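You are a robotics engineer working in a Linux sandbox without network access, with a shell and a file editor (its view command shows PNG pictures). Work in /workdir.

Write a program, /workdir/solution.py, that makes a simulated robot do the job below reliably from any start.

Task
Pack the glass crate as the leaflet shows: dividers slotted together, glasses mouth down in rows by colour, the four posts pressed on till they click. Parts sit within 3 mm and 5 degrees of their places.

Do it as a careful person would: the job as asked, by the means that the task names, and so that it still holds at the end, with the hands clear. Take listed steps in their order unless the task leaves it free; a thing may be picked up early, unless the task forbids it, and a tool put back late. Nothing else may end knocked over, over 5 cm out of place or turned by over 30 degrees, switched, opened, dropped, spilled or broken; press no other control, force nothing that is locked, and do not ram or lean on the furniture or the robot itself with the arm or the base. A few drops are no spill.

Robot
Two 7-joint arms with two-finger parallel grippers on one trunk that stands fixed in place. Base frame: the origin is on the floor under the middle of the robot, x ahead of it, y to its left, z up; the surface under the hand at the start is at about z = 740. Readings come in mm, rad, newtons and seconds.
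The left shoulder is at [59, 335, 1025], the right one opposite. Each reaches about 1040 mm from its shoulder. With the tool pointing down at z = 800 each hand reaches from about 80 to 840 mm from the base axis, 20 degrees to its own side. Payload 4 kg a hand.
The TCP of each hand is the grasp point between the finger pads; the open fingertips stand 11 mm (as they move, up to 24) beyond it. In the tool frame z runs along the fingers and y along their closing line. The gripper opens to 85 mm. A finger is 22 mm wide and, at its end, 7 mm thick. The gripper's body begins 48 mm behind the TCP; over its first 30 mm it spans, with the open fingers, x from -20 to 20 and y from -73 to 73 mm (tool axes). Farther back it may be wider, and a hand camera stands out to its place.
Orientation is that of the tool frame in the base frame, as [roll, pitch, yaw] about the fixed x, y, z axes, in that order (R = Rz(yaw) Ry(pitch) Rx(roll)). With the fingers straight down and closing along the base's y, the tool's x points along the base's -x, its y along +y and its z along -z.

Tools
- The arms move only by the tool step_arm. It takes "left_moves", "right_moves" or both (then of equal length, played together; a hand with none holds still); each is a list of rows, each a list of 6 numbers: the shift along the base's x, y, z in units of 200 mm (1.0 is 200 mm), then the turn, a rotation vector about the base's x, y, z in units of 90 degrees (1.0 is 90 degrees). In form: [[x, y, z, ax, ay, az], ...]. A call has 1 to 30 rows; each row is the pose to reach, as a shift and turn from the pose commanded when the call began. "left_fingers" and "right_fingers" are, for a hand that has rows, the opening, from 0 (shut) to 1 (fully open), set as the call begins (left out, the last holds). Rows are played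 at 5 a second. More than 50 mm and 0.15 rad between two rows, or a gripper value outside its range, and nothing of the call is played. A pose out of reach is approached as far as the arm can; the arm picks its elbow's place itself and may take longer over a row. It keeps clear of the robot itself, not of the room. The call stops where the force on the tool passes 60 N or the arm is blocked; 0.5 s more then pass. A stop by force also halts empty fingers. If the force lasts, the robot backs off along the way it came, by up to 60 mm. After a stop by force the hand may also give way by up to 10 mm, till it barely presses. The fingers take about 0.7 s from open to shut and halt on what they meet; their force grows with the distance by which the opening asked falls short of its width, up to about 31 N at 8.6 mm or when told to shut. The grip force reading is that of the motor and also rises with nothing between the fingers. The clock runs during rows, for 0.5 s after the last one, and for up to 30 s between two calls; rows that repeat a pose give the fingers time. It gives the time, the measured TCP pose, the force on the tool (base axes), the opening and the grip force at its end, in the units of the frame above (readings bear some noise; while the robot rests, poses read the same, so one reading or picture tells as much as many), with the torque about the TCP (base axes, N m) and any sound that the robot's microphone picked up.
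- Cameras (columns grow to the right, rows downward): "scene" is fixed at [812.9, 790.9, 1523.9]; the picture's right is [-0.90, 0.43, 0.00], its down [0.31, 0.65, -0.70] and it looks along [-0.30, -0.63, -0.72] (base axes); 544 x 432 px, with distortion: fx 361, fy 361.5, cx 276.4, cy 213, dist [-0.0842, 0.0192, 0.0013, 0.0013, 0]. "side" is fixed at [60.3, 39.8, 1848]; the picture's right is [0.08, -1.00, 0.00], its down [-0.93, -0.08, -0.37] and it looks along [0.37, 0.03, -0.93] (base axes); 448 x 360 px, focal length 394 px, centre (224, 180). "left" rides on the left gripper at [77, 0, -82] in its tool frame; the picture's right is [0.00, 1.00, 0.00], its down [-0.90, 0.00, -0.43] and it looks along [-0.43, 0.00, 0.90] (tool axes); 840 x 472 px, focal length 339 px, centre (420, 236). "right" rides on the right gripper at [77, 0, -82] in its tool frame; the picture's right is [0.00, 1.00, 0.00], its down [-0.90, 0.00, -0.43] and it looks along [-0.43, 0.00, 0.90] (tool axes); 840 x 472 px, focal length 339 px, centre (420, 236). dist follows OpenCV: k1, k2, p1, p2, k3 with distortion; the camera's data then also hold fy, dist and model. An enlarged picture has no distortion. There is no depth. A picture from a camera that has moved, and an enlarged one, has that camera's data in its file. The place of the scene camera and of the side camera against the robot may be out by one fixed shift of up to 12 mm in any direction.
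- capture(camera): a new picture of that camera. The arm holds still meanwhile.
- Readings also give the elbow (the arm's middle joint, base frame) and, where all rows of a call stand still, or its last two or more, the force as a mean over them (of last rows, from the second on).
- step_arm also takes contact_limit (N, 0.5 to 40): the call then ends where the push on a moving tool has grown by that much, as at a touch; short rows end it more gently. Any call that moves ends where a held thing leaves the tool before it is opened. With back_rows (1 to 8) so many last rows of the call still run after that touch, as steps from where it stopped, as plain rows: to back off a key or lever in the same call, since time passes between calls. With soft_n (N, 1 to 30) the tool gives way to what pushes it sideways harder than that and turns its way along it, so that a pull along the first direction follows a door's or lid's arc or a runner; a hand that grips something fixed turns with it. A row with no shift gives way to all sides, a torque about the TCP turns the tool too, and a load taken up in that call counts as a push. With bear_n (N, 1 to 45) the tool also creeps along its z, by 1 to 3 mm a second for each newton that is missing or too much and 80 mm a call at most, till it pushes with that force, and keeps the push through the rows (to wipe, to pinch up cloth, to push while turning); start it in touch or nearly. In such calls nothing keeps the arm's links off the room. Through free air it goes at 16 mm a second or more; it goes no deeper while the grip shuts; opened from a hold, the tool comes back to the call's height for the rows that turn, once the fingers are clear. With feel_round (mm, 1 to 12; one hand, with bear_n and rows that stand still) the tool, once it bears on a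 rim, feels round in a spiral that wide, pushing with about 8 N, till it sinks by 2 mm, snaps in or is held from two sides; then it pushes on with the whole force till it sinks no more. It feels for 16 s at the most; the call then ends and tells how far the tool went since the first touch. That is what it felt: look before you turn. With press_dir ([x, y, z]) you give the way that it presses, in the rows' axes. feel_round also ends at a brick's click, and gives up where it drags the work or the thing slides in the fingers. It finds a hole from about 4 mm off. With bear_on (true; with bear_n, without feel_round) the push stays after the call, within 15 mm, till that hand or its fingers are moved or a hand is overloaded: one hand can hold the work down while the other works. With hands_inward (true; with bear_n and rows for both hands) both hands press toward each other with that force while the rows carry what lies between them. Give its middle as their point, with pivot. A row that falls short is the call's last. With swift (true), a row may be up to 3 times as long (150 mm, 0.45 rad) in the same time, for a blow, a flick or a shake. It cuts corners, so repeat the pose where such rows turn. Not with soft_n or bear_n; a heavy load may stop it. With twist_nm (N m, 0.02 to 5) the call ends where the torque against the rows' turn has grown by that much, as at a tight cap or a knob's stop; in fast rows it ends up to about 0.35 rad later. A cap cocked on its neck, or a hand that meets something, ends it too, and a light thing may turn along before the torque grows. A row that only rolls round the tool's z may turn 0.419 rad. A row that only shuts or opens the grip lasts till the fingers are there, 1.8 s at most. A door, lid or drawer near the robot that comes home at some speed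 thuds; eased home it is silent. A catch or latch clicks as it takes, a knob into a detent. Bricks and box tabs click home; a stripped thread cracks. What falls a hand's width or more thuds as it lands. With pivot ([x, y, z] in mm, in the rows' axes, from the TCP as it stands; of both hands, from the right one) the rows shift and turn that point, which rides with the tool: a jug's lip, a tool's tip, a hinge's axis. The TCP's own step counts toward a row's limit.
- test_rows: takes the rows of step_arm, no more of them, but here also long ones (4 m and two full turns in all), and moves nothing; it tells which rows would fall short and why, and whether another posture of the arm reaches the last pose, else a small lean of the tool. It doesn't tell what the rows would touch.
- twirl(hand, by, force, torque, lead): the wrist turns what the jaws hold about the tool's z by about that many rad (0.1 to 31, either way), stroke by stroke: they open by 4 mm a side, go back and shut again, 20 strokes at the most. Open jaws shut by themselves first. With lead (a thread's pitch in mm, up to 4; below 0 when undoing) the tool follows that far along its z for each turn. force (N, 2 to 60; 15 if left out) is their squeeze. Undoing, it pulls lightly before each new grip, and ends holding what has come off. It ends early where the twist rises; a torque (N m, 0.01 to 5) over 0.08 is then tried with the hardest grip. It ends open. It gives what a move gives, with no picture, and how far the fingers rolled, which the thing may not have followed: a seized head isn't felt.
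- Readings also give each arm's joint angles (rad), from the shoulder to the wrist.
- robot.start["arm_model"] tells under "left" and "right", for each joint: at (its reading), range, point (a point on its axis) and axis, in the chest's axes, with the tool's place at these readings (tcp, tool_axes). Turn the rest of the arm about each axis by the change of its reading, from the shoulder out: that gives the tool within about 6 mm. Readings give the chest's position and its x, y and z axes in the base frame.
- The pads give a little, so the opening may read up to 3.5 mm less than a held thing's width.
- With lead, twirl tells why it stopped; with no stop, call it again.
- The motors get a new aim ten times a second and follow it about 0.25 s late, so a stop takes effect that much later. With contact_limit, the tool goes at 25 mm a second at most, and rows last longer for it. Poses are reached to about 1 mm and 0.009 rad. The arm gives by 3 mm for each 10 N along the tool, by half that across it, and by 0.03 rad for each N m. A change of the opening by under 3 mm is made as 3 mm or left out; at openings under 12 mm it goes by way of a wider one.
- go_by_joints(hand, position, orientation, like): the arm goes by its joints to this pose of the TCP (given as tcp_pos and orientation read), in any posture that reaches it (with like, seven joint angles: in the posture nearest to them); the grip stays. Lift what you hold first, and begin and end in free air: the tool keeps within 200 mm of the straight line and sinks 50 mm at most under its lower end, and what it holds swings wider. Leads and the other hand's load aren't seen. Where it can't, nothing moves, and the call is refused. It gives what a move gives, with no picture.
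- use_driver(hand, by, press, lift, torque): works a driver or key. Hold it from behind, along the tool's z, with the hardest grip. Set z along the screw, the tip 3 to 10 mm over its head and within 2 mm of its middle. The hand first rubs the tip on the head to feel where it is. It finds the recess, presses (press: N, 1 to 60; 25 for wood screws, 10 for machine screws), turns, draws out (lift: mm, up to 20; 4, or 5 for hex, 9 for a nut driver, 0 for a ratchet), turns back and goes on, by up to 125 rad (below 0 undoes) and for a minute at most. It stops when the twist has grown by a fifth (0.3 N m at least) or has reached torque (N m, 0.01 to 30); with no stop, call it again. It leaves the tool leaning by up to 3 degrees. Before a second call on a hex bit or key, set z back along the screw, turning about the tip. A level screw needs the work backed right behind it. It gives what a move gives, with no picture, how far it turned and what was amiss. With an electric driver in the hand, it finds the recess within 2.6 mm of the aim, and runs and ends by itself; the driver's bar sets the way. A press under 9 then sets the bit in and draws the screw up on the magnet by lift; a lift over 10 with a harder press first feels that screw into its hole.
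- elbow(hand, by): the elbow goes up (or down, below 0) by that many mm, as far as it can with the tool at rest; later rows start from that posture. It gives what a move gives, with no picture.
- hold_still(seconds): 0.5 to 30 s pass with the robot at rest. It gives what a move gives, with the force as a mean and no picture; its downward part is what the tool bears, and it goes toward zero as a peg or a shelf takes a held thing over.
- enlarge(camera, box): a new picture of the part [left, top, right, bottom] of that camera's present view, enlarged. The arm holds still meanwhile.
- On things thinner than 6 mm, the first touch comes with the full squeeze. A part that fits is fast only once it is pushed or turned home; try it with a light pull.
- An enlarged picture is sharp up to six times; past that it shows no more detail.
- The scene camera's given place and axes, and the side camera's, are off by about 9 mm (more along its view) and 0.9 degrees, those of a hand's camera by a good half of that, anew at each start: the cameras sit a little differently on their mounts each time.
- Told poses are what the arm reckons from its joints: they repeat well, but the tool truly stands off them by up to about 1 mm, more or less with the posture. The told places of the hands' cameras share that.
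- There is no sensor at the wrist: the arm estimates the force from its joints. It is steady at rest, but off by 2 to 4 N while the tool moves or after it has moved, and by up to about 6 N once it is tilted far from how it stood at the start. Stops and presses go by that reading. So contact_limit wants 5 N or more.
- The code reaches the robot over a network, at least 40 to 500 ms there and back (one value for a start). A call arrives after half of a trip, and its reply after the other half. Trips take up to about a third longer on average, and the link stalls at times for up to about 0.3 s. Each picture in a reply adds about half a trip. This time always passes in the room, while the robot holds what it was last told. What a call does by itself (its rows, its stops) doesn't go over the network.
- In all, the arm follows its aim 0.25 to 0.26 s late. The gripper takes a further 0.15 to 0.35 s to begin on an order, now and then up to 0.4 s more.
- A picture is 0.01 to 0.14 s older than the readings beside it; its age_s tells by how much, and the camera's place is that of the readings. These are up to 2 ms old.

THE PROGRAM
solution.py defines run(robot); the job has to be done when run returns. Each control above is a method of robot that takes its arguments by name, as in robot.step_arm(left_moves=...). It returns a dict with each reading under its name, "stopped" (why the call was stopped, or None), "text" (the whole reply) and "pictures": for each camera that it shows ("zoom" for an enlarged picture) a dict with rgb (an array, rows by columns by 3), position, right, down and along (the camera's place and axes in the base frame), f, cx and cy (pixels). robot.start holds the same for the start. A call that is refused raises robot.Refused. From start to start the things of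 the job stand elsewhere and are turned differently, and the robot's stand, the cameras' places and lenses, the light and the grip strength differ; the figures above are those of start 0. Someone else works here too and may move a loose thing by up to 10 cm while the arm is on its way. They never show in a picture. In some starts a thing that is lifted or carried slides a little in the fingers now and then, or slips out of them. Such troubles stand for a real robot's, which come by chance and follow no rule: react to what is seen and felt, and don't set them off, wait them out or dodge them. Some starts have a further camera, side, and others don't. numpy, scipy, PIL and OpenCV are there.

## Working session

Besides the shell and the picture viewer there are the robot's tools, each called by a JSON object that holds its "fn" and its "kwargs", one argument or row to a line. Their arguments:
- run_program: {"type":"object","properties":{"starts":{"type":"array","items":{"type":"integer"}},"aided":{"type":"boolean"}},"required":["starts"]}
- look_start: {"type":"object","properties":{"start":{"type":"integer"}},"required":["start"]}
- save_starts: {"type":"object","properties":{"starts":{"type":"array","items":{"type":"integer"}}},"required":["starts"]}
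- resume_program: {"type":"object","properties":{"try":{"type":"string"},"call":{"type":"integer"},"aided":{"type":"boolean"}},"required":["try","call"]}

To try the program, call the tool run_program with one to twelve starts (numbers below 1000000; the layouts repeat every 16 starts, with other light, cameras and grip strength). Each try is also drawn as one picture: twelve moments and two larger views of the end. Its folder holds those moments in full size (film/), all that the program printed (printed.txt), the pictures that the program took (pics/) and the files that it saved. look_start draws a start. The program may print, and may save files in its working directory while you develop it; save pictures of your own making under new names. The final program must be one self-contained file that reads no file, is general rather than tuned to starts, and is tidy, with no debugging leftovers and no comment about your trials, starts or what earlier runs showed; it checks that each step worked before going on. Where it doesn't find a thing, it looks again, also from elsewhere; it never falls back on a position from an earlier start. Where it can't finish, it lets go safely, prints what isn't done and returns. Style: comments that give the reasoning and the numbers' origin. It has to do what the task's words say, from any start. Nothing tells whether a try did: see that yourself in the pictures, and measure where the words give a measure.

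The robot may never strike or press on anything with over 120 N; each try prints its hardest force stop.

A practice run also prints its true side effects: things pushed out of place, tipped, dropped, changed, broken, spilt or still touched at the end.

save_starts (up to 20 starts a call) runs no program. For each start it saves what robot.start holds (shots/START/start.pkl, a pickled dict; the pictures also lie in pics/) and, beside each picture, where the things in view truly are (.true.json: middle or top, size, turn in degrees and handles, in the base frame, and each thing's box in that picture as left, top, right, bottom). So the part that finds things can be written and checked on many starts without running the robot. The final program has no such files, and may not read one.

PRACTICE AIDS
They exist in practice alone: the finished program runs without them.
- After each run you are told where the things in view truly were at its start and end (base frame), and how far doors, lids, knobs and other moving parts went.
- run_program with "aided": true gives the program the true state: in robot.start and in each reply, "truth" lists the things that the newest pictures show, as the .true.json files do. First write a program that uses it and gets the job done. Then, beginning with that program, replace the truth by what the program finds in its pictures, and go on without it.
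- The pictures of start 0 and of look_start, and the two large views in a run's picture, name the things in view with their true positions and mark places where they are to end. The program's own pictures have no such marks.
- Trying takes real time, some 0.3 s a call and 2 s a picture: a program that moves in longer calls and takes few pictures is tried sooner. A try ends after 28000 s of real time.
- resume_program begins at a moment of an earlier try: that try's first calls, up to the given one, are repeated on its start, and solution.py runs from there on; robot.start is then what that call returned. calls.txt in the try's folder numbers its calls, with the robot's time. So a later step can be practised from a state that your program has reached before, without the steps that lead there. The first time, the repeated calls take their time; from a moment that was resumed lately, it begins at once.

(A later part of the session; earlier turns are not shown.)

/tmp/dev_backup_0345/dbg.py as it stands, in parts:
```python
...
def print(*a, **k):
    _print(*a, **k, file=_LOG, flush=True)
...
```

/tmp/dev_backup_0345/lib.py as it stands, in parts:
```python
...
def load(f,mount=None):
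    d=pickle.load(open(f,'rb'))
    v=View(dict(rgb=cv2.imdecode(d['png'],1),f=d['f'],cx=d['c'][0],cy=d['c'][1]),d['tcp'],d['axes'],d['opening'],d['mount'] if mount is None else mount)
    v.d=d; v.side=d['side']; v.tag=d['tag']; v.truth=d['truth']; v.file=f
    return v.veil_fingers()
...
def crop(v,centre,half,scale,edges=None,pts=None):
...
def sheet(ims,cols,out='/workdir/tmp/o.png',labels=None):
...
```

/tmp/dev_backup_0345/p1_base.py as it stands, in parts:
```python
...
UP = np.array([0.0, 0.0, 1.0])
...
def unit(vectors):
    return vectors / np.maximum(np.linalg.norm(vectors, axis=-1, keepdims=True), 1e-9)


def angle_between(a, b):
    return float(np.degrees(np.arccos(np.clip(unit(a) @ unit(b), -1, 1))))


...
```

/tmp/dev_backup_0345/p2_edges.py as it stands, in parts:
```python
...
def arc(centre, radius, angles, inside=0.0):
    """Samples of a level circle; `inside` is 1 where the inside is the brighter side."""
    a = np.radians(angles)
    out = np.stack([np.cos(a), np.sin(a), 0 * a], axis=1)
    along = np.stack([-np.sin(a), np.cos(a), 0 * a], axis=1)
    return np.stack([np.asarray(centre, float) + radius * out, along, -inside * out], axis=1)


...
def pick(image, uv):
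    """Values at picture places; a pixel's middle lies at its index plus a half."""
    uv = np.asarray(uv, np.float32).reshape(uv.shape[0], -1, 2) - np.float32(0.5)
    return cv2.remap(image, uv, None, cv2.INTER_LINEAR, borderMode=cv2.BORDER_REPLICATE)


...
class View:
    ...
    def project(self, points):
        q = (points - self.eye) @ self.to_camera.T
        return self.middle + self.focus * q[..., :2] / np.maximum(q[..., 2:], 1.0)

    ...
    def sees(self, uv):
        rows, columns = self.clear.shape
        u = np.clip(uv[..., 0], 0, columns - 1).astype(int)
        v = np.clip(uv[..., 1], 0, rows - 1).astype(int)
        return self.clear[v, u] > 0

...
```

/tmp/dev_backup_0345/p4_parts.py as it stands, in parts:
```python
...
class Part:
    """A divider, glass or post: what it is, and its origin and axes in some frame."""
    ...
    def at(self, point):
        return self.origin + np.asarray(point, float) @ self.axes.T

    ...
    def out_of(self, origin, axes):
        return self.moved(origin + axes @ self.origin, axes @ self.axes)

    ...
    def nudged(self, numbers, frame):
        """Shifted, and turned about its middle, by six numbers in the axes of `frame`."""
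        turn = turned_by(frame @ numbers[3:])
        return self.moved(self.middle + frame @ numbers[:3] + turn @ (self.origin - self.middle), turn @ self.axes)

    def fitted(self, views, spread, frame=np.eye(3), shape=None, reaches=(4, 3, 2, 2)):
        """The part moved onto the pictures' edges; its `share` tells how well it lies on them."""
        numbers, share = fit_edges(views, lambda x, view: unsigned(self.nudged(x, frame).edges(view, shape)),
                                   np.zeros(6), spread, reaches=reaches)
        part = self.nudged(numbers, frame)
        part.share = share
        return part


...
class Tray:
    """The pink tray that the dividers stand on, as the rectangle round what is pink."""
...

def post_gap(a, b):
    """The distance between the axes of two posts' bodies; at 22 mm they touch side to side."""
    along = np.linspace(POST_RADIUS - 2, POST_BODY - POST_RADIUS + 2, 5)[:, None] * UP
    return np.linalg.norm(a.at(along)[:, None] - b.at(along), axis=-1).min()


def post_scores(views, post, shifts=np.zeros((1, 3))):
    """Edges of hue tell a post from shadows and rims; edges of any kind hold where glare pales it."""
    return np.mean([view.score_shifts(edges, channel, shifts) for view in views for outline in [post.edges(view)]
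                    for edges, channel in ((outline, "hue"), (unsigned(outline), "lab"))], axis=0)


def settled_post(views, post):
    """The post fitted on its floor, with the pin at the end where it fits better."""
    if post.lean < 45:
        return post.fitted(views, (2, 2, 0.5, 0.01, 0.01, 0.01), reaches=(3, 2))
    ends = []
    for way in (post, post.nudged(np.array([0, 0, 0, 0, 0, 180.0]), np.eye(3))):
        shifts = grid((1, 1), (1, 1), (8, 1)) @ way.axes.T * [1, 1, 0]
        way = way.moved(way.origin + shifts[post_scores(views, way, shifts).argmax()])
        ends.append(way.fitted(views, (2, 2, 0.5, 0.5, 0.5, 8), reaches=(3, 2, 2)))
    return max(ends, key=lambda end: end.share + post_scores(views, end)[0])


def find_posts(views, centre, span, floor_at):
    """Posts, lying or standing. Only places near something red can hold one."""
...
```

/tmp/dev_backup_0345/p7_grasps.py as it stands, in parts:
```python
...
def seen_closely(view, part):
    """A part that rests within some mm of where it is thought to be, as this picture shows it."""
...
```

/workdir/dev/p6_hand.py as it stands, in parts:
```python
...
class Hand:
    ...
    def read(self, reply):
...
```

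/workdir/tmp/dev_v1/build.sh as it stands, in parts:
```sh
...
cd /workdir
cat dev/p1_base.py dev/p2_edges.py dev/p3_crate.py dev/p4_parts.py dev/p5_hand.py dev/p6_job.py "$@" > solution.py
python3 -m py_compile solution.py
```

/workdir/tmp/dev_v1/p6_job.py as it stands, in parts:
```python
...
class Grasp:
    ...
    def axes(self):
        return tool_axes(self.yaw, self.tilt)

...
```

```bash
cd /workdir && cat dev/p2_*.py; cat dev/lib.py dev/dbg.py dev/build.sh dev/lg.sh; cat tmp/a.py
```

```text
# ---------------------------------------------------------------------------
# Pictures, and fitting the edges of a known shape to them
#
# A shape's edges are an array of N x 3 x 3: for each sample its place, its
# direction (zero if it is hidden), and the way to its brighter side (zero if
# either may be brighter).
# ---------------------------------------------------------------------------
def line(start, end, count, brighter=(0.0, 0.0, 0.0)):
    start, end = np.array(start, float), np.array(end, float)
    edges = np.empty((count, 3, 3))
    edges[:, 0] = np.linspace(start, end, count)
    edges[:, 1] = unit(end - start)
    edges[:, 2] = brighter
    return edges


def arc(centre, radius, angles, inside=0.0):
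    """Samples of a level circle; `inside` is 1 where the inside is the brighter side."""
    a = np.radians(angles)
    out = np.stack([np.cos(a), np.sin(a), 0 * a], axis=1)
    along = np.stack([-np.sin(a), np.cos(a), 0 * a], axis=1)
    return np.stack([np.asarray(centre, float) + radius * out, along, -inside * out], axis=1)


def placed(edges, axes, origin):
    edges = edges @ axes.T
    edges[:, 0] += origin
    return edges


def box_corners(xs, ys, zs):
    return np.array(list(itertools.product(xs, ys, zs)), float)


def pick(image, uv):
    """Values at picture places; a pixel's middle lies at its index plus a half."""
    uv = np.asarray(uv, np.float32).reshape(uv.shape[0], -1, 2) - np.float32(0.5)
    return cv2.remap(image, uv, None, cv2.INTER_LINEAR, borderMode=cv2.BORDER_REPLICATE)


def edge_strength(step, signed):
    """The rise of the first channel where the brighter side is known, else any change."""
    return np.where(signed, np.maximum(step[..., 0], 0.0), np.linalg.norm(step, axis=-1))


class View:
    """A picture of a hand's camera, tied to the pose that the tool had."""

    def __init__(self, picture, tcp, axes, opening, mount):
        self.rgb = np.ascontiguousarray(picture["rgb"])
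        self.focus = picture["f"]
        self.middle = np.array([picture["cx"], picture["cy"]], float)
        self.tcp, self.axes, self.opening = tcp, axes, opening
        self.channels = {}
        self.remount(mount)
        self.unveil()

    def remount(self, mount):
        """`mount` is the camera's shift (tool axes) and turn (its own axes) from nominal."""
        self.eye = self.tcp + self.axes @ (CAMERA_PLACE + mount[:3])
        self.to_camera = turned_by(mount[3:6]) @ CAMERA_AXES @ self.axes.T

    def project(self, points):
        q = (points - self.eye) @ self.to_camera.T
        return self.middle + self.focus * q[..., :2] / np.maximum(q[..., 2:], 1.0)

    def from_tool(self, points):
        return points @ self.axes.T + self.tcp

    def unveil(self):
        """Counts the whole picture as seen, but for its border."""
        self.clear = np.zeros(self.rgb.shape[:2], np.uint8)
        self.clear[4:-4, 4:-4] = 1

    def veil(self, points, margin=3):
        """Counts what lies behind the hull of these points as unseen."""
        hull = cv2.convexHull(np.clip(self.project(points), -3000, 3000).astype(np.int32))
        cv2.fillConvexPoly(self.clear, hull, 0)
        cv2.polylines(self.clear, [hull], True, 0, 2 * margin)

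    def veil_fingers(self):
        """Each finger as four boxes: pad, its back, the knuckle and the links to the palm."""
        self.unveil()
        half, tip = self.opening / 2, fingertip(self.opening)
        for side in (-1, 1):
            for x, y, z in (((-11, 11), (0, 8), (-38, 0)), ((-9, 9), (7, 14), (-45, -4)),
                            ((-16, 16), (0, 22), (-60, -34)), ((-20, 20), (12, 48), (-75, -42))):
                corners = box_corners(x, side * (half + np.array(y)), tip + np.array(z))
                self.veil(self.from_tool(corners))
        self.veil(self.from_tool(box_corners((-20, 20), (-60, 60), (-62, -48))))
        return self

    def sees(self, uv):
        rows, columns = self.clear.shape
        u = np.clip(uv[..., 0], 0, columns - 1).astype(int)
        v = np.clip(uv[..., 1], 0, rows - 1).astype(int)
        return self.clear[v, u] > 0

    def channel(self, name):
        """The picture as CIE Lab ("lab"), or as the logarithms of red over green and of green
        over blue ("hue"), which shade doesn't change; 50 of those make a factor of e."""
        if name not in self.channels:
            rgb = cv2.GaussianBlur(self.rgb.astype(np.float32), (0, 0), 0.7)
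            if name == "lab":
                image = cv2.cvtColor(rgb / 255, cv2.COLOR_RGB2Lab) * np.float32([1, 1.5, 1.5])
            else:
                image = np.ascontiguousarray(-50 * np.diff(np.log(rgb + 8), axis=-1))
            self.channels[name] = image
        return self.channels[name]

    def normals(self, edges):
        """The samples' picture places, their normals toward the brighter side, and whether
        that side is known."""
        uv = self.project(edges[:, 0])
        along = unit(self.project(edges[:, 0] + 0.2 * edges[:, 1]) - uv)
        normal = along[:, ::-1] * [1.0, -1.0]
        toward = self.project(edges[:, 0] + 0.2 * edges[:, 2]) - uv
        normal[(normal * toward).sum(axis=1) < 0] *= -1
        return uv, normal, edges[:, 2].any(axis=1)

    def find_edges(self, edges, channel, reach):
        """For each sample the best edge within `reach` px across it, nearer ones preferred."""
        uv, normal, signed = self.normals(edges)
        offsets = np.arange(-reach - 1, reach + 1.01, 0.5)
        across = uv[:, None] + normal[:, None] * offsets[:, None]
        along = normal[:, None, ::-1] * [1.0, -1.0]
        profile = sum(pick(self.channel(channel), across + k * along) for k in (-1.5, 0, 1.5)) / 3
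        strength = edge_strength(profile[:, 2:] - profile[:, :-2], signed[:, None])
        before, here, after = strength[:, :-2], strength[:, 1:-1], strength[:, 2:]
        offsets = offsets[2:-2]
        merit = here * (here > before) * (here >= after) * np.exp(-(offsets / reach) ** 2)
        n, best = np.arange(len(uv)), merit.argmax(axis=1)
        a, b, c = before[n, best], here[n, best], after[n, best]
        offset = offsets[best] + 0.5 * np.clip(0.5 * (a - c) / np.minimum(a - 2 * b + c, -1e-6), -1, 1)
        seen = self.sees(uv) & edges[:, 1].any(axis=1)
        return uv + normal * offset[:, None], normal, seen & (merit[n, best] > 0.9), seen

    def score_shifts(self, edges, channel, shifts, blur=1.0):
        """How well the picture bears out these edges (0 to 1) when moved by each shift."""
        key = (channel, blur)
        if key not in self.channels:
            image = cv2.GaussianBlur(self.channel(channel), (0, 0), blur)
            self.channels[key] = [cv2.Sobel(image, -1, *d, scale=blur / 8) for d in ((1, 0), (0, 1))]
        dx, dy = self.channels[key]
        edges = edges[edges[:, 1].any(axis=1)]
        _, normal, signed = self.normals(edges)
        normal = normal.astype(np.float32)
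        scores = []
        for part in np.array_split(shifts, len(shifts) // 4000 + 1):
            uv = self.project(edges[None, :, 0] + part[:, None])
            rise = edge_strength(pick(dx, uv) * normal[:, :1] + pick(dy, uv) * normal[:, 1:], signed)
            # Strong edges saturate, so that many weak ones beat a few strong; what is
            # out of sight counts like a faint edge.
            scores.append(np.where(self.sees(uv), rise / (rise + 1.5), 0.2).mean(axis=1))
        return np.concatenate(scores)


def grid(*spans):
    """All combinations of (half range, step) for each axis."""
    steps = [np.arange(-(half // step), half // step + 1) * step for half, step in spans]
    return np.stack(np.meshgrid(*steps, indexing="ij"), axis=-1).reshape(-1, len(spans)).astype(float)


def fit_edges(views, model, guess, spread, channel="lab", reaches=(4, 3, 2, 2)):
    """Adjusts the numbers of model(numbers, view) until its edges lie on the pictures' edges.

    `spread` is how far each number may be off the guess. Returns the numbers and the
    share of the visible samples that lie within a pixel of an edge."""
    x, guess = np.array(guess, float), np.array(guess, float)
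    prior = 1.0 / np.square(spread)
    share = 0.0
    for reach in reaches:
        misses, slopes, visible = [], [], 0
        for view in views:
            found, normal, good, seen = view.find_edges(model(x, view), channel, reach)

            def miss(numbers):
                points = model(numbers, view)[:, 0]
                return ((view.project(points) - found) * normal).sum(axis=1)[good]

            nudged = np.array([miss(x + 0.01 * e) for e in np.eye(len(x))]).T
            misses.append(miss(x))
            slopes.append((nudged - misses[-1][:, None]) / 0.01)
            visible += seen.sum()
        misses, slopes = np.concatenate(misses), np.concatenate(slopes)
        step = np.zeros(len(x))
        for scale in np.geomspace(reach, reach / 4, 6):       # Cauchy weights, drawn ever tighter
            weight = 1.0 / (1.0 + ((misses + slopes @ step) / scale) ** 2)
            weighted = slopes.T * weight
            step = np.linalg.solve(weighted @ slopes + np.diag(prior),
                                   prior * (guess - x) - weighted @ misses)
        x += step
        share = (np.abs(misses + slopes @ step) < 1.0).sum() / max(visible, 0.25 * len(found))
    return x, share


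import sys,pickle,time,glob,json,os
_parts=[p for p in('p1_base','p2_edges','p3_crate','p4_parts','p5_strays') if os.path.exists(f'/workdir/dev/{p}.py')]
exec(''.join(open(f'/workdir/dev/{p}.py').read() for p in _parts))
np.set_printoptions(precision=2,suppress=True,linewidth=200)
from PIL import Image, ImageDraw
def load(f,mount=None):
    d=pickle.load(open(f,'rb'))
    v=View(dict(rgb=cv2.imdecode(d['png'],1),f=d['f'],cx=d['c'][0],cy=d['c'][1]),d['tcp'],d['axes'],d['opening'],d['mount'] if mount is None else mount)
    v.d=d; v.side=d['side']; v.tag=d['tag']; v.truth=d['truth']; v.file=f
    return v.veil_fingers()
RUNS={int(p.split('start')[1]):p for p in glob.glob('/workdir/runs/00[67]_start*')}
def views(s,side=None,tags=None,mounts=None):
    out=[]
    for f in sorted(glob.glob(RUNS[s]+'/w*.pkl')):
        if tags and not any(f.endswith(t+'.pkl') for t in tags): continue
        v=load(f)
        if side and v.side!=side: continue
        if mounts: v.remount(mounts[s,v.side]); v.veil_fingers()
        out.append(v)
    return out
def truth(s):
    T={}
    for f in glob.glob(f'/workdir/shots/{s%16}/pics/*.true.json'):
        for t in json.load(open(f))['things']: T[(t['name'],tuple(t['centre']))]=t
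    return [T[k] for k in sorted(T)]
def crop(v,centre,half,scale,edges=None,pts=None):
    c=v.project(np.array(centre,float)) if len(centre)==3 else np.array(centre,float)
    hx,hy=(half,half) if np.isscalar(half) else half
    M=np.array([[scale,0,-(c[0]-hx-0.5)*scale-0.5],[0,scale,-(c[1]-hy-0.5)*scale-0.5]])
    im=cv2.warpAffine(v.rgb,M,(int(2*hx*scale),int(2*hy*scale)),flags=cv2.INTER_CUBIC)
    P=[]
    if edges is not None: P.append((edges[:,0],(255,255,0)))
    if pts is not None: P.append((np.array(pts,float),(0,255,255)))
    for p,col in P:
        for u in (v.project(p)-c+[hx,hy])*scale-0.5:
            if np.abs(u).max()<1e4: cv2.circle(im,(int(u[0]*16),int(u[1]*16)),14,col,-1,cv2.LINE_AA,4)
    return im
def sheet(ims,cols,out='/workdir/tmp/o.png',labels=None):
    w=max(i.shape[1] for i in ims);h=max(i.shape[0] for i in ims)
    W=np.zeros((h*((len(ims)+cols-1)//cols),w*cols,3),np.uint8)
    for k,i in enumerate(ims):
        if i.ndim==2: i=np.dstack([i]*3)
        i=np.ascontiguousarray(np.clip(i,0,255).astype(np.uint8))
        if labels: cv2.putText(i,str(labels[k]),(3,12),0,0.4,(255,255,0),1,cv2.LINE_AA)
        W[h*(k//cols):h*(k//cols)+i.shape[0],w*(k%cols):w*(k%cols)+i.shape[1]]=i
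    Image.fromarray(W).save(out)


# ===== development only =====
import pickle as _pk, sys as _sys
np.set_printoptions(precision=2, suppress=True, linewidth=200)
_N = [0]
_TR = {}
def _dump(hand, view, truth, tag):
    _pk.dump(dict(png=cv2.imencode('.png', view.rgb)[1], f=view.focus, c=view.middle, tcp=view.tcp, axes=view.axes, opening=view.opening,
                  side=hand.side, mount=hand.mount.copy(), truth=truth, tag=tag, time=hand.reply['time_s'], yaw=hand.yaw, lean=hand.lean, held=hand.held and dict(vars(hand.held))), open('w%03d_%s.pkl' % (_N[0], tag), 'wb'))
    view.number = _N[0]
    _N[0] += 1
def _look(self):
    r = self.robot.capture(camera=self.side)
    view = View(r['pictures'][self.side], self.tcp, self.axes, self.opening, self.mount).veil_fingers()
    f = _sys._getframe(1)
    while f.f_code.co_name in ('look_from', '<listcomp>', 'look_at', 'more_views'): f = f.f_back
    if r.get('truth'): _TR['now'] = r['truth']
    _dump(self, view, r.get('truth'), f.f_code.co_name)
    return view
Hand.look = _look
_LOG = open('log.txt', 'w')
_print = print
def print(*a, **k):
    _print(*a, **k, file=_LOG, flush=True)
_read = Hand.read
_JL = open('joints.txt', 'w')
def _read2(self, reply):
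    t = reply.get('text', '')
    lines = [l for l in t.splitlines() if not l.startswith(('left_', 'right_', 'chest', 'time_s', 'left joints', 'right joints'))]
    lines = [l.replace('the force on the tool changed by as much as was asked; the commanded pose now lies on the row\'s line, as far along as the tool got', 'touch') for l in lines]
    lines = [l for l in lines if not l.endswith('touch')]
    if lines and reply is not self.robot.start:
        print('      [%s %.0f] %s' % (self.side, reply['time_s'], ' / '.join(lines)[:300]))
    try:
        return _read(self, reply)
    finally:
        _print(reply['time_s'], self.side, self.tcp, 'yaw %.0f' % self.yaw, np.array(reply[self.side + '_joint angles']), np.array(reply[self.side + '_elbow']), self.force, self.opening, file=_JL, flush=True)
Hand.read = _read2
#!/bin/sh
# build.sh dev [extra]: with debug lines; build.sh: final
cd /workdir
if [ "$1" = dev ]; then shift; cat dev/p[1-9]_*.py dev/dbg.py "$@" > solution.py
else cat dev/p[1-9]_*.py | grep -v '#D$' > solution.py; fi
python3 -m py_compile solution.py
#!/bin/sh
# notable lines of runs
for r in "$@"; do echo "== $r"; grep -n "Setback\|Giving\|Not done\|packed\|didn't\|unwinding\|felt round\|pressed top\|DROP\|meeting\|in air\|pass it\|\[\(left\|right\) $X" $r/log.txt | grep -v "heard: snap$" | cut -c1-${W:-220}; echo "snaps $(grep -c 'heard: snap' $r/log.txt)"; done
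exec(open('/workdir/dev/lib.py').read())
ims=[]
for f in sys.argv[1:]:
    v=load(f); ims.append(cv2.resize(v.rgb,None,fx=0.75,fy=0.75,interpolation=cv2.INTER_AREA))
sheet(ims,2,labels=[f[5:] for f in sys.argv[1:]])
```

```bash
cd /workdir && ls runs | cut -c1-3 | uniq -c | tr '\n' ' '; du -sh runs; cat > tmp/b1.py <<'E'
exec(open('/workdir/dev/lib.py').read())
def ratio(v,post,z):
    c=post.at(np.r_[arc(z*UP,2.5,np.arange(0,360,30))[:,0],arc(z*UP,1.0,np.arange(0,360,90))[:,0]]); r=post.at(arc(z*UP,9,np.arange(0,360,20))[:,0])
    f=lambda p: np.median(pick(v.rgb[...,0].astype(np.float32),v.project(p)))
    return f(c)/f(r), v.sees(v.project(c)).mean()
out=[]
for run in sorted(glob.glob('runs/02[0-3]_*')):
    fs=sorted(glob.glob(run+'/w*.pkl'))
    for i,f in enumerate(fs):
        if not f.endswith('look_in_hand.pkl'): continue
        d=pickle.load(open(f,'rb'))
        if d['held']['kind']!='post': continue
        v=load(f); h=d['held']; p=Part('post','red',h['origin'],h['axes']).out_of(v.tcp,v.axes)
        fac=unit(v.eye-p.at(33*UP))@p.axes[:,2]
        a=ratio(v,p,33)
        b=(np.nan,0);fac2=np.nan
        if fs[i-1].endswith('take.pkl'):
            pass
        out.append((a[0],f,fac,a[1]))
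out.sort()
print(len(out))
for o in out[:16]: print(o)
print(np.percentile([o[0] for o in out],[5,25,50,75,95]))
ims=[];lab=[]
for o in out[:12]+out[-4:]:
    v=load(o[1]);h=v.d['held'];p=Part('post','red',h['origin'],h['axes']).out_of(v.tcp,v.axes)
    ims.append(crop(v,p.at(30*UP),60,1.5,pts=p.at(arc(33*UP,2.5,np.arange(0,360,60))[:,0])));lab.append(o[1][5:22]+' %.2f'%o[0])
sheet(ims,4,labels=lab)
E
python3 tmp/b1.py
```

```text
      1 002       1 003       1 004       1 005       2 006      12 007       1 008       2 009       4 010       4 011      12 012       6 013       4 014       8 015       8 016      10 017       1 018       1 019       1 020      10 021      10 022      12 023 9.2G	runs
124
(np.float32(0.123475455), 'runs/023_start110/w090_look_in_hand.pkl', np.float64(0.9096277372986279), np.float64(1.0))
(np.float32(0.1416388), 'runs/023_start110/w082_look_in_hand.pkl', np.float64(0.99366572339403), np.float64(1.0))
(np.float32(0.14402369), 'runs/023_start110/w091_look_in_hand.pkl', np.float64(0.9437324987578015), np.float64(1.0))
(np.float32(0.16455282), 'runs/023_start110/w081_look_in_hand.pkl', np.float64(0.983876111798276), np.float64(1.0))
(np.float32(0.17622255), 'runs/023_start110/w080_look_in_hand.pkl', np.float64(0.9817551835381292), np.float64(1.0))
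(np.float32(0.50658417), 'runs/022_start68/w074_look_in_hand.pkl', np.float64(0.7296261190739302), np.float64(1.0))
(np.float32(0.56079596), 'runs/023_start77/w077_look_in_hand.pkl', np.float64(0.7675531330729648), np.float64(1.0))
(np.float32(0.60980976), 'runs/022_start66/w067_look_in_hand.pkl', np.float64(0.7350223024997834), np.float64(1.0))
(np.float32(0.63016677), 'runs/021_start57/w062_look_in_hand.pkl', np.float64(0.7246374054701223), np.float64(1.0))
(np.float32(0.66080314), 'runs/023_start84/w087_look_in_hand.pkl', np.float64(0.7290430842863763), np.float64(1.0))
(np.float32(0.6940122), 'runs/022_start68/w070_look_in_hand.pkl', np.float64(0.7368256228415999), np.float64(1.0))
(np.float32(0.7025292), 'runs/022_start67/w063_look_in_hand.pkl', np.float64(0.7615103588200521), np.float64(1.0))
(np.float32(0.7263256), 'runs/022_start64/w067_look_in_hand.pkl', np.float64(0.7113545325035197), np.float64(1.0))
(np.float32(0.7701747), 'runs/023_start76/w078_look_in_hand.pkl', np.float64(0.736485326008034), np.float64(1.0))
(np.float32(0.77622414), 'runs/022_start94/w105_look_in_hand.pkl', np.float64(0.7211412611416357), np.float64(1.0))
(np.float32(0.7945468), 'runs/023_start75/w069_look_in_hand.pkl', np.float64(0.7686834353577242), np.float64(1.0))
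[0.57 1.02 1.18 1.3  1.71]
```

View /workdir/tmp/o.png

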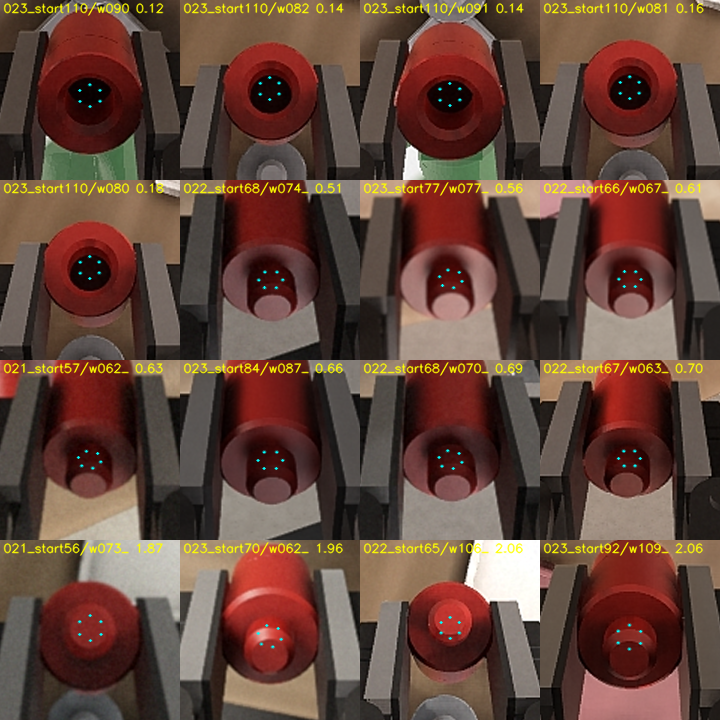

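```bash
cd /workdir && grep -h "pressed top" runs/02[0-3]*/log.txt | cut -c1-100; cat > tmp/b2.py <<'E'
exec(open('/workdir/dev/lib.py').read())
exec(open('/workdir/dev/p7_grasps.py').read())
def ratio(v,post,z):
    c=post.at(np.r_[arc(z*UP,2.5,np.arange(0,360,30))[:,0]]); r=post.at(arc(z*UP,9,np.arange(0,360,30))[:,0])
    f=lambda p: np.median(pick(v.rgb[...,0].astype(np.float32),v.project(p)))
    return f(c)/f(r), v.sees(v.project(c)).mean()
out=[]
for run in sorted(glob.glob('runs/02[0-3]_*')):
    fs=sorted(glob.glob(run+'/w*.pkl'))
    for i,f in enumerate(fs):
        if not f.endswith('look_in_hand.pkl') or not fs[i-1].endswith('take.pkl'): continue
        d=pickle.load(open(f,'rb'))
        if d['held']['kind']!='post': continue
        v=load(fs[i-1]); h=d['held']; p=Part('post','red',h['origin'],h['axes']).out_of(v.tcp-50*UP,v.axes)
        p=seen_closely(v,p)
        fac=unit(v.eye-p.at(33*UP))@p.axes[:,2]
        a=ratio(v,p,33)
        out.append((round(float(a[0]),2),fs[i-1],round(fac,2),a[1],round(p.share,2),round(p.lean),p))
out.sort(key=lambda o:o[0])
print(len(out))
for o in out[:12]: print(o[:6])
print(np.percentile([o[0] for o in out],[5,25,50,75,95]),np.percentile([o[2] for o in out],[0,5,25,50,75,95]))
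ims=[];lab=[]
for o in out[:12]:
    v=load(o[1]);p=o[6]
    ims.append(crop(v,p.at(30*UP),45,2,pts=p.at(arc(33*UP,2.5,np.arange(0,360,60))[:,0])));lab.append(o[1][5:22]+' %.2f'%o[0])
sheet(ims,4,labels=lab)
E
python3 tmp/b2.py
```

```text
   pressed top [ -0.26   0.67 -19.27] [ 1.4 -0.1  0.8]
   pressed top [ -0.18   0.34 -19.57] [ 1.4  1.9 13.3]
   pressed top [  0.04   0.06 -19.27] [-0.2  1.6 16.6]
   pressed top [ -0.04   1.33 -19.27] [ 0.6 -0.2 16.7]
   pressed top [ -0.06  -0.21 -19.29] [-0.3 -0.2  0.1]
   pressed top [  0.11  -0.69 -19.52] [-0.4 -0.3 23.7]
   pressed top [  0.23   0.17 -19.39] [ 0.5  1.3 -0.5]
   pressed top [  0.94  -0.28 -19.59] [ 0.4  0.8 22.2]
   pressed top [ -0.39   0.55 -19.42] [1.  0.9 3. ]
   pressed top [ -0.53  -0.43 -19.82] [ 1.1 -1.8 16. ]
   pressed top [  0.29   0.11 -19.59] [ 0.7  1.2 20. ]
   pressed top [ -0.05   0.06 -19.69] [ 0.4  0.3 20.1]
   pressed top [ -0.06  -0.39 -19.69] [ 1.6 -1.2 15.4]
   pressed top left 1.0 [-0.38  0.04  0.73] [ 0.6 -0.9 23.6]
   pressed top right 1.0 [-0.26  0.76  0.63] [ 2.2  0.9 19.4]
   pressed top left 1.0 [0.3  0.01 0.23] [ 0.   0.2 17.6]
   pressed top left 1.0 [-0.54 -0.74  0.8 ] [ 0.  -2.  20.5]
   pressed top left 1.0 [0.2  0.16 0.81] [ 0.9  1.  20.4]
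   pressed top right 1.0 [0.42 0.15 0.51] [-0.8 -0.4 16.6]
   pressed top right 1.0 [0.49 0.08 1.39] [ 0.2  0.4 22.5]
   pressed top left 1.0 [-0.92  0.17  0.19] [-0.2  0.7 19.4]
   pressed top left 1.0 [-0.34  0.03  0.55] [-0.2  0.9 22.1]
   pressed top right 1.0 [-0.23  0.94  0.65] [ 0.6 -2.1 -1. ]
   pressed top right 1.0 [-0.04 -0.26  0.75] [ 1.  -1.6 18.2]
   pressed top left 16.0 [0.14 0.26 0.99] [-2.5 -1.1 23. ]
   pressed top right 17.0 [-0.41  0.03  0.79] [-2.9 -1.5 32.6]
   pressed top left 1.0 [-0.05 -0.13  0.57] [-0.2 -0.9 19. ]
   pressed top right 1.0 [ 0.06 -0.58  1.17] [ 2.3  0.8 17. ]
   pressed top left 1.0 [ 0.64 -0.38  0.91] [ 0.6  2.9 17.8]
   pressed top right 1.0 [-0.41  0.2   0.51] [ 0.6  0.7 18.8]
   pressed top right 1.0 [-1.14  0.56 10.42] [-0.8 -1.8 32.4]
   pressed top right 1.0 [ -5.26  -1.54 -30.68] [-2.2 -1.3 15.6]
   pressed top right 1.0 [ -5.36  -2.44 -30.58] [ 0.3 -1.1 15.4]
121
(0.18, 'runs/023_start110/w089_take.pkl', np.float64(0.96), np.float64(1.0), np.float64(0.75), 0)
(0.32, 'runs/023_start110/w079_take.pkl', np.float64(0.85), np.float64(1.0), np.float64(0.83), 91)
(0.78, 'runs/021_start59/w069_take.pkl', np.float64(0.88), np.float64(1.0), np.float64(1.0), 0)
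(0.85, 'runs/022_start94/w104_take.pkl', np.float64(0.86), np.float64(1.0), np.float64(1.0), 0)
(0.88, 'runs/023_start76/w077_take.pkl', np.float64(0.87), np.float64(1.0), np.float64(0.96), 0)
(0.88, 'runs/023_start79/w109_take.pkl', np.float64(0.86), np.float64(1.0), np.float64(1.0), 0)
(0.91, 'runs/023_start74/w071_take.pkl', np.float64(0.86), np.float64(1.0), np.float64(1.0), 0)
(0.92, 'runs/021_start57/w061_take.pkl', np.float64(0.86), np.float64(1.0), np.float64(0.94), 1)
(0.92, 'runs/022_start64/w066_take.pkl', np.float64(0.85), np.float64(1.0), np.float64(0.92), 0)
(0.92, 'runs/023_start73/w069_take.pkl', np.float64(0.86), np.float64(1.0), np.float64(0.94), 0)
(0.92, 'runs/023_start81/w064_take.pkl', np.float64(0.85), np.float64(1.0), np.float64(1.0), 0)
(0.94, 'runs/022_start68/w073_take.pkl', np.float64(0.87), np.float64(1.0), np.float64(1.0), 1)
[0.91 1.02 1.29 1.64 2.22] [0.75 0.76 0.79 0.85 0.86 0.95]
```

View /workdir/tmp/o.png

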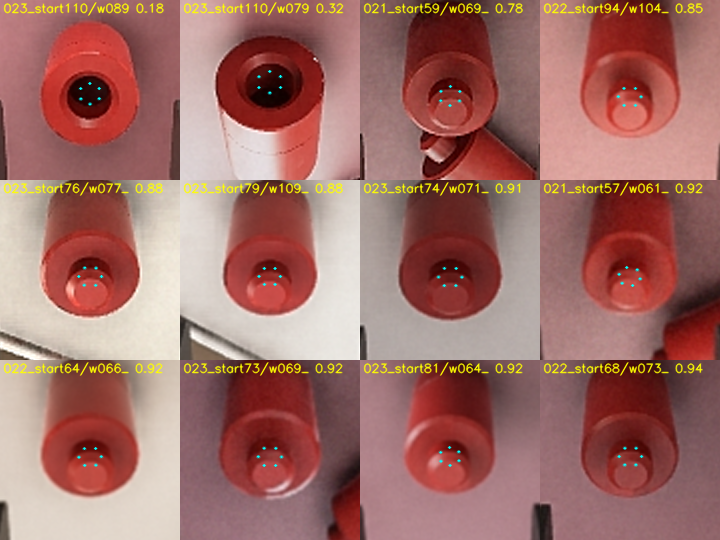

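```bash
cd /workdir && cp -r dev /tmp/dev_backup_0530 && cat tmp/c.py && python3 - <<'E'
import re
def sub(f,a,b):
    s=open(f).read(); assert s.count(a)==1,(f,a,s.count(a)); open(f,'w').write(s.replace(a,b))
P4='dev/p4_parts.py'
sub(P4,'''    def fitted(self, views, spread''','''    def end_for_end(self):
        return self.nudged(np.array([0, 0, 0, 0, 0, 180.0]), np.eye(3))

    def fitted(self, views, spread''')
sub(P4,'''def settled_post(views, post):
    """The post fitted on its floor, with the pin at the end where it fits better."""
''','''def bore_shade(views, post):
    """How light the middle of the post's foot is against its rim, in the pictures that it faces.
    From close by a bore measures up to 0.3, from afar up to 0.8; a pin measures more than that."""
    shades = []
    for view in views:
        middle, rim = (view.project(post.at(arc(0 * UP, radius, np.arange(0, 360, 30))[:, 0])) for radius in (2.5, 9.0))
        if angle_between(post.origin - view.eye, post.axes[:, 2]) < 60 and view.sees(rim).all():
            red = view.rgb[..., 0] + np.float32(1)
            shades.append(min(np.median(pick(red, middle)) / np.median(pick(red, rim)), 1.3))
    return np.mean(shades or [1.0])


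def settled_post(views, post):
    """The post fitted on its floor, with the pin at the end where it and the bore fit better."""
''')
sub(P4,"post.nudged(np.array([0, 0, 0, 0, 0, 180.0]), np.eye(3))):","post.end_for_end()):")
sub(P4,"    return max(ends, key=lambda end: end.share + post_scores(views, end)[0])","""    ENDS.append([(end, end.share + post_scores(views, end)[0], bore_shade(views, end)) for end in ends])  #D
    return max(ends, key=lambda end: end.share + post_scores(views, end)[0] - 0.3 * bore_shade(views, end))""")
sub(P4,"def post_gap(a, b):","ENDS = []  #D\ndef post_gap(a, b):")
E
cat > tmp/b3.py <<'E'
exec(open('/workdir/dev/lib.py').read())
import re
res=[]
for run in sorted(glob.glob('runs/02[1-3]_*'))[int(sys.argv[1])::2]:
    fs=[f for f in sorted(glob.glob(run+'/w*_survey.pkl'))]
    vs=[]
    for f in fs:
        v=load(f)
        if v.side=='left': vs.append(v)
    vs=vs[:3]
    tray=Tray(vs,(450.,350.),330.)
    ENDS.clear()
    ps=find_posts(vs,(450.,350.),330.,tray.floor_at)
    for e in ENDS:
        if any(e[0][0] is p or e[1][0] is p for p in ps):
            print(run[5:],e[0][0].middle.round(),'edge %.2f'%(e[0][1]-e[1][1]),'shade %.2f %.2f'%(e[0][2],e[1][2]),'' if (e[0][1]-e[1][1])*(e[0][2]-e[1][2])<=0 else 'CONFLICT',flush=True)
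E
(python3 tmp/b3.py 0 > tmp/b3a.txt & python3 tmp/b3.py 1 > tmp/b3b.txt; wait); cat tmp/b3a.txt tmp/b3b.txt | wc -l;  cat tmp/b3a.txt tmp/b3b.txt | awk '{print}' | grep CONFL; cat tmp/b3a.txt tmp/b3b.txt | grep -v CONFL | grep "edge -\?0.[01]"
```

```text
exec(open('/workdir/dev/lib.py').read())
# coverage of the surveys
exec(open('/workdir/dev/p8_scene.py').read().split('def leaflet')[0]) 
import re
src=open('/workdir/dev/p8_scene.py').read()
exec(src[src.index('AREA ='):src.index('WALL_FROM_CRATE')])
if sys.argv[1:]: exec(sys.argv[1])
def mk(eye,yaw,tilt,op=85):
    axes=tool_axes(yaw,tilt); tcp=np.array(eye,float)-axes@CAMERA_PLACE
    return View(dict(rgb=np.zeros((472,840,3),np.uint8),f=339,cx=420,cy=236),tcp,axes,op,np.zeros(6)).veil_fingers()
for side,ys,z in (('left',range(700,50,-40),755),('right',range(0,-620,-40),800)):
    V=[mk(*s) for s in SURVEYS[side]]
    print(side,' y:',*['%4d'%y for y in ys])
    for x in range(900,179,-40):
        row=[]
        for y in ys:
            P=np.array([x,y,z])+box_corners((-18,18),(-18,18),[0])
            row.append(sum(v.sees(v.project(P)).all() for v in V))
        print('%8d'%x,*['%4d'%r for r in row])
112
021_start62 [291. 128. 751.] edge -0.01 shade 0.99 1.00 CONFLICT
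023_start110 [276. 173. 751.] edge 0.16 shade 1.00 0.99 CONFLICT
023_start110 [288. 128. 751.] edge -0.06 shade 1.00 1.27 CONFLICT
022_start67 [414. 309. 759.] edge 0.15 shade 1.00 0.98 CONFLICT
022_start78 [288. 128. 751.] edge -0.01 shade 1.00 1.13 CONFLICT
023_start81 [312. 336. 759.] edge 0.21 shade 1.00 0.99 CONFLICT
021_start54 [343. 410. 759.] edge 0.17 shade 1.00 1.24 
021_start54 [350. 286. 759.] edge 0.17 shade 1.00 1.30 
021_start54 [329. 266. 759.] edge 0.18 shade 1.00 1.30 
021_start56 [513. 243. 759.] edge 0.14 shade 1.00 1.00 
021_start60 [297. 206. 759.] edge 0.12 shade 1.00 1.30 
021_start62 [319. 374. 759.] edge 0.18 shade 0.23 1.00 
022_start64 [277. 246. 751.] edge 0.14 shade 0.78 1.00 
022_start64 [374. 360. 759.] edge 0.12 shade 0.79 1.00 
022_start64 [394. 429. 759.] edge 0.09 shade 0.46 1.00 
022_start66 [411. 344. 759.] edge 0.17 shade 0.22 1.00 
022_start68 [437. 500. 759.] edge 0.15 shade 1.00 1.30 
022_start71 [477. 446. 759.] edge 0.18 shade 1.00 1.00 
022_start71 [454. 403. 760.] edge 0.18 shade 0.27 1.00 
022_start87 [450. 333. 759.] edge 0.14 shade 1.00 1.00 
022_start87 [453. 403. 759.] edge 0.15 shade 0.26 1.00 
023_start110 [319. 374. 759.] edge 0.12 shade 0.29 1.00 
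023_start76 [298. 205. 760.] edge 0.09 shade 1.00 1.12 
023_start76 [265. 269. 760.] edge 0.12 shade 1.00 1.00 
023_start76 [220. 362. 751.] edge 0.19 shade 1.00 1.00 
023_start79 [344. 215. 759.] edge 0.17 shade 1.00 1.00 
023_start79 [337. 331. 759.] edge 0.17 shade 0.30 1.00 
021_start55 [450. 332. 759.] edge 0.18 shade 1.00 1.00 
021_start55 [454. 403. 759.] edge 0.10 shade 0.36 1.00 
021_start59 [357. 349. 759.] edge 0.18 shade 1.00 1.30 
021_start59 [387. 435. 759.] edge 0.13 shade 1.00 1.30 
021_start61 [417. 321. 759.] edge 0.14 shade 0.27 1.00 
021_start63 [344. 215. 759.] edge 0.19 shade 1.00 1.00 
021_start63 [337. 331. 759.] edge 0.14 shade 0.27 1.00 
022_start65 [312. 335. 759.] edge 0.19 shade 1.00 1.30 
022_start65 [262. 278. 759.] edge 0.07 shade 1.00 1.04 
022_start67 [440. 352. 759.] edge 0.17 shade 0.25 1.00 
022_start69 [311. 296. 759.] edge 0.12 shade 0.76 1.00 
022_start78 [358. 276. 759.] edge 0.18 shade 0.49 1.00 
022_start78 [276. 173. 751.] edge 0.17 shade 1.00 1.24 
022_start78 [319. 374. 759.] edge 0.14 shade 0.21 1.00 
022_start94 [358. 275. 759.] edge 0.19 shade 0.52 1.00 
022_start94 [319. 374. 759.] edge 0.14 shade 0.27 1.00 
022_start94 [288. 127. 752.] edge 0.09 shade 1.00 1.30 
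023_start70 [343. 410. 759.] edge 0.17 shade 1.00 1.04 
023_start70 [350. 286. 760.] edge 0.14 shade 1.00 1.16 
023_start70 [329. 266. 759.] edge 0.15 shade 1.00 1.30 
023_start73 [392. 322. 759.] edge 0.15 shade 1.00 1.00 
023_start75 [358. 351. 759.] edge 0.19 shade 1.00 1.30 
023_start75 [389. 436. 759.] edge 0.14 shade 1.00 1.30 
023_start75 [351. 540. 759.] edge 0.16 shade 1.00 1.00 
023_start77 [444. 378. 759.] edge 0.19 shade 1.00 1.00 
023_start81 [262. 279. 759.] edge -0.02 shade 1.12 1.00 
023_start81 [290. 124. 759.] edge 0.19 shade 0.66 1.00 
023_start92 [297. 206. 760.] edge 0.10 shade 1.00 1.10 
```

```bash
cd /workdir && sed -i 's/- 0.3 \* bore_shade(views, end))/- 0.5 * bore_shade(views, end))/' dev/p4_parts.py && python3 tmp/c.py 'SURVEYS["left"].insert(2,((400,340,1080),135,-10)); SURVEYS["right"]+=[((440,-300,1100),225,-10),((640,-420,1100),105,-10)]'; python3 - <<'E'
import json,glob,numpy as np
P={'post':[],'glass':[],'divider':[]}
for f in glob.glob('/workdir/shots/*/pics/*.true.json'):
    for t in json.load(open(f))['things']:
        for k in P:
            if k in t['name'] and 'crate' not in t['name']: P[k].append(t['centre'])
for k in P:
    if P[k]: a=np.array(P[k]); print(k,a.min(0),a.max(0))
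E
```

```text
left  y:  700  660  620  580  540  500  460  420  380  340  300  260  220  180  140  100   60
     900    0    0    0    0    0    0    0    0    0    0    0    0    0    0    0    0    0
     860    0    0    0    0    0    0    0    0    0    0    0    0    0    0    0    0    0
     820    0    0    0    0    1    2    2    2    2    2    2    2    2    1    1    0    0
     780    0    0    0    0    0    2    2    2    2    2    2    2    2    2    0    0    0
     740    0    0    0    0    0    2    2    2    2    2    2    2    2    1    0    0    0
     700    0    0    0    0    1    1    2    2    2    2    2    2    2    1    0    0    0
     660    0    0    0    1    2    2    1    2    2    2    2    2    1    1    1    0    0
     620    0    1    1    1    2    2    2    1    1    2    1    1    1    1    1    0    0
     580    1    1    2    3    3    3    3    3    2    2    2    2    2    2    2    2    1
     540    1    2    2    3    3    3    3    3    3    3    2    2    2    2    2    2    1
     500    2    2    3    4    4    4    4    4    4    4    3    3    3    3    3    3    1
     460    2    2    3    3    4    4    4    4    4    4    4    3    3    3    3    2    2
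     420    1    1    2    2    4    4    4    4    4    4    4    4    3    3    3    2    2
     380    1    2    2    2    3    4    4    4    4    4    4    4    4    3    2    2    2
     340    1    2    2    2    3    4    4    4    4    4    4    4    4    4    2    2    2
     300    1    2    2    2    2    3    4    3    3    3    3    3    4    3    2    1    2
     260    3    3    2    2    2    3    4    3    2    2    3    3    4    2    2    2    1
     220    2    3    2    2    2    2    4    2    2    2    2    3    4    2    2    2    2
     180    0    1    2    2    2    2    3    2    1    1    2    3    4    2    2    2    1
right  y:    0  -40  -80 -120 -160 -200 -240 -280 -320 -360 -400 -440 -480 -520 -560 -600
     900    0    0    0    0    1    1    1    1    1    1    1    0    0    0    0    0
     860    1    1    2    2    2    2    2    2    3    3    2    2    1    1    1    1
     820    1    1    3    3    3    4    4    4    4    4    2    2    1    1    1    1
     780    1    2    2    3    3    3    3    4    4    3    3    2    1    1    1    1
     740    1    2    2    3    3    3    3    4    4    3    3    2    1    1    1    1
     700    1    2    3    2    3    3    3    4    3    3    3    2    2    1    1    1
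     660    1    2    2    2    3    3    3    3    3    2    2    3    3    2    1    1
     620    2    1    1    2    3    3    3    3    3    2    3    3    3    2    2    2
     580    3    2    2    3    4    4    4    4    4    4    4    5    3    2    2    1
     540    2    3    3    4    5    5    5    5    6    6    5    4    3    3    2    1
     500    2    3    3    5    5    5    5    5    5    6    5    4    3    3    2    2
     460    2    3    3    3    4    3    4    4    4    5    5    4    4    2    1    1
     420    2    3    3    3    3    4    4    4    4    5    5    4    3    2    2    1
     380    2    2    3    3    4    4    4    4    5    5    4    4    4    2    2    1
     340    2    2    2    3    2    2    2    3    5    5    3    3    3    4    2    1
     300    2    1    3    3    1    2    2    2    5    5    3    3    2    2    2    2
     260    1    1    3    2    1    2    2    2    3    5    3    2    2    2    1    0
     220    1    1    2    2    3    2    2    2    3    2    3    2    2    1    0    0
     180    1    1    1    2    3    2    2    2    2    2    3    2    1    0    0    0
post [223. 271. 751.] [493. 575. 768.]
glass [ 258. -469.  773.] [863. -84. 781.]
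divider [359. 225. 766.] [715. 475. 766.]
```

```bash
cd /workdir && grep -n -A8 "^def showing" dev/p5_strays.py; grep -n -B2 -A12 "^def in_crate_wall" dev/p5_strays.py; grep -n "post_scores\|find_posts" dev/p[1-9]*.py dev/mock.py
```

```text
29:def showing(views, place):
30-    """The pictures that have this place well inside their frame."""
31-    return [view for view in views if np.all(np.abs(view.project(place) - view.middle) < view.middle - 15)]
32-
33-
34-def has_colour(hue, colour):
35-    """What lies behind a glass tints it; all that, in light and shade, lies between grey and the table's hue."""
36-    if colour == "red":
37-        return hue[..., 0] > RED
127-
128-
129:def in_crate_wall(crate, part):
130-    """Whether a part would run through the crate's wall, whose straight edges are like a divider's."""
131-    x, y, z = np.abs((part.skin() - in_crate(crate, (0, 0, 0))) @ turn_z(crate[2])).T
132-    return np.mean((np.abs(np.maximum(x, y) - 99) < 7) & (z < WALL_TOP + 2)) > 0.15
133-
134-
135-def plain_shares(views, divider):
136-    """How much of the face, but for its slots, is of each of the dividers' colours."""
137-    xs = np.arange(-88, 89, 8)
138-    face = divider.at(box_corners(xs[np.abs(np.abs(xs) - GUIDE_AT) > 4], [0], (7, 18, 29)))
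139-    white, black = [], []
140-    for view in views:
141-        uv = view.project(face)
dev/p4_parts.py:336:def post_scores(views, post, shifts=np.zeros((1, 3))):
dev/p4_parts.py:361:        way = way.moved(way.origin + shifts[post_scores(views, way, shifts).argmax()])
dev/p4_parts.py:363:    ENDS.append([(end, end.share + post_scores(views, end)[0], bore_shade(views, end)) for end in ends])  #D
dev/p4_parts.py:364:    return max(ends, key=lambda end: end.share + post_scores(views, end)[0] - 0.5 * bore_shade(views, end))
dev/p4_parts.py:367:def find_posts(views, centre, span, floor_at):
dev/p4_parts.py:381:            scores = post_scores(views, pose, places - middle)
dev/p4_parts.py:388:            post.score = post_scores(views, post)[0]  #D
dev/p4_parts.py:391:    return [post for post in tried if post_scores(views, post)[0] > 0.52]
dev/p8_scene.py:207:            found = find_posts(views, centre, span, self.tray.floor_at)
dev/mock.py:14:ALL={'glass':find_glasses(VR,*AREA['right']),'post':find_posts(VL,*AREA['left'],TR.floor_at),'divider':find_dividers(VL,TR.origin,190,bearing(TR.axes[:,1])+np.arange(-4.,4.1),TR.floor_at)}
dev/mock.py:26:find_glasses,find_dividers,find_posts=_f('glass'),_f('divider'),_f('post')
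```

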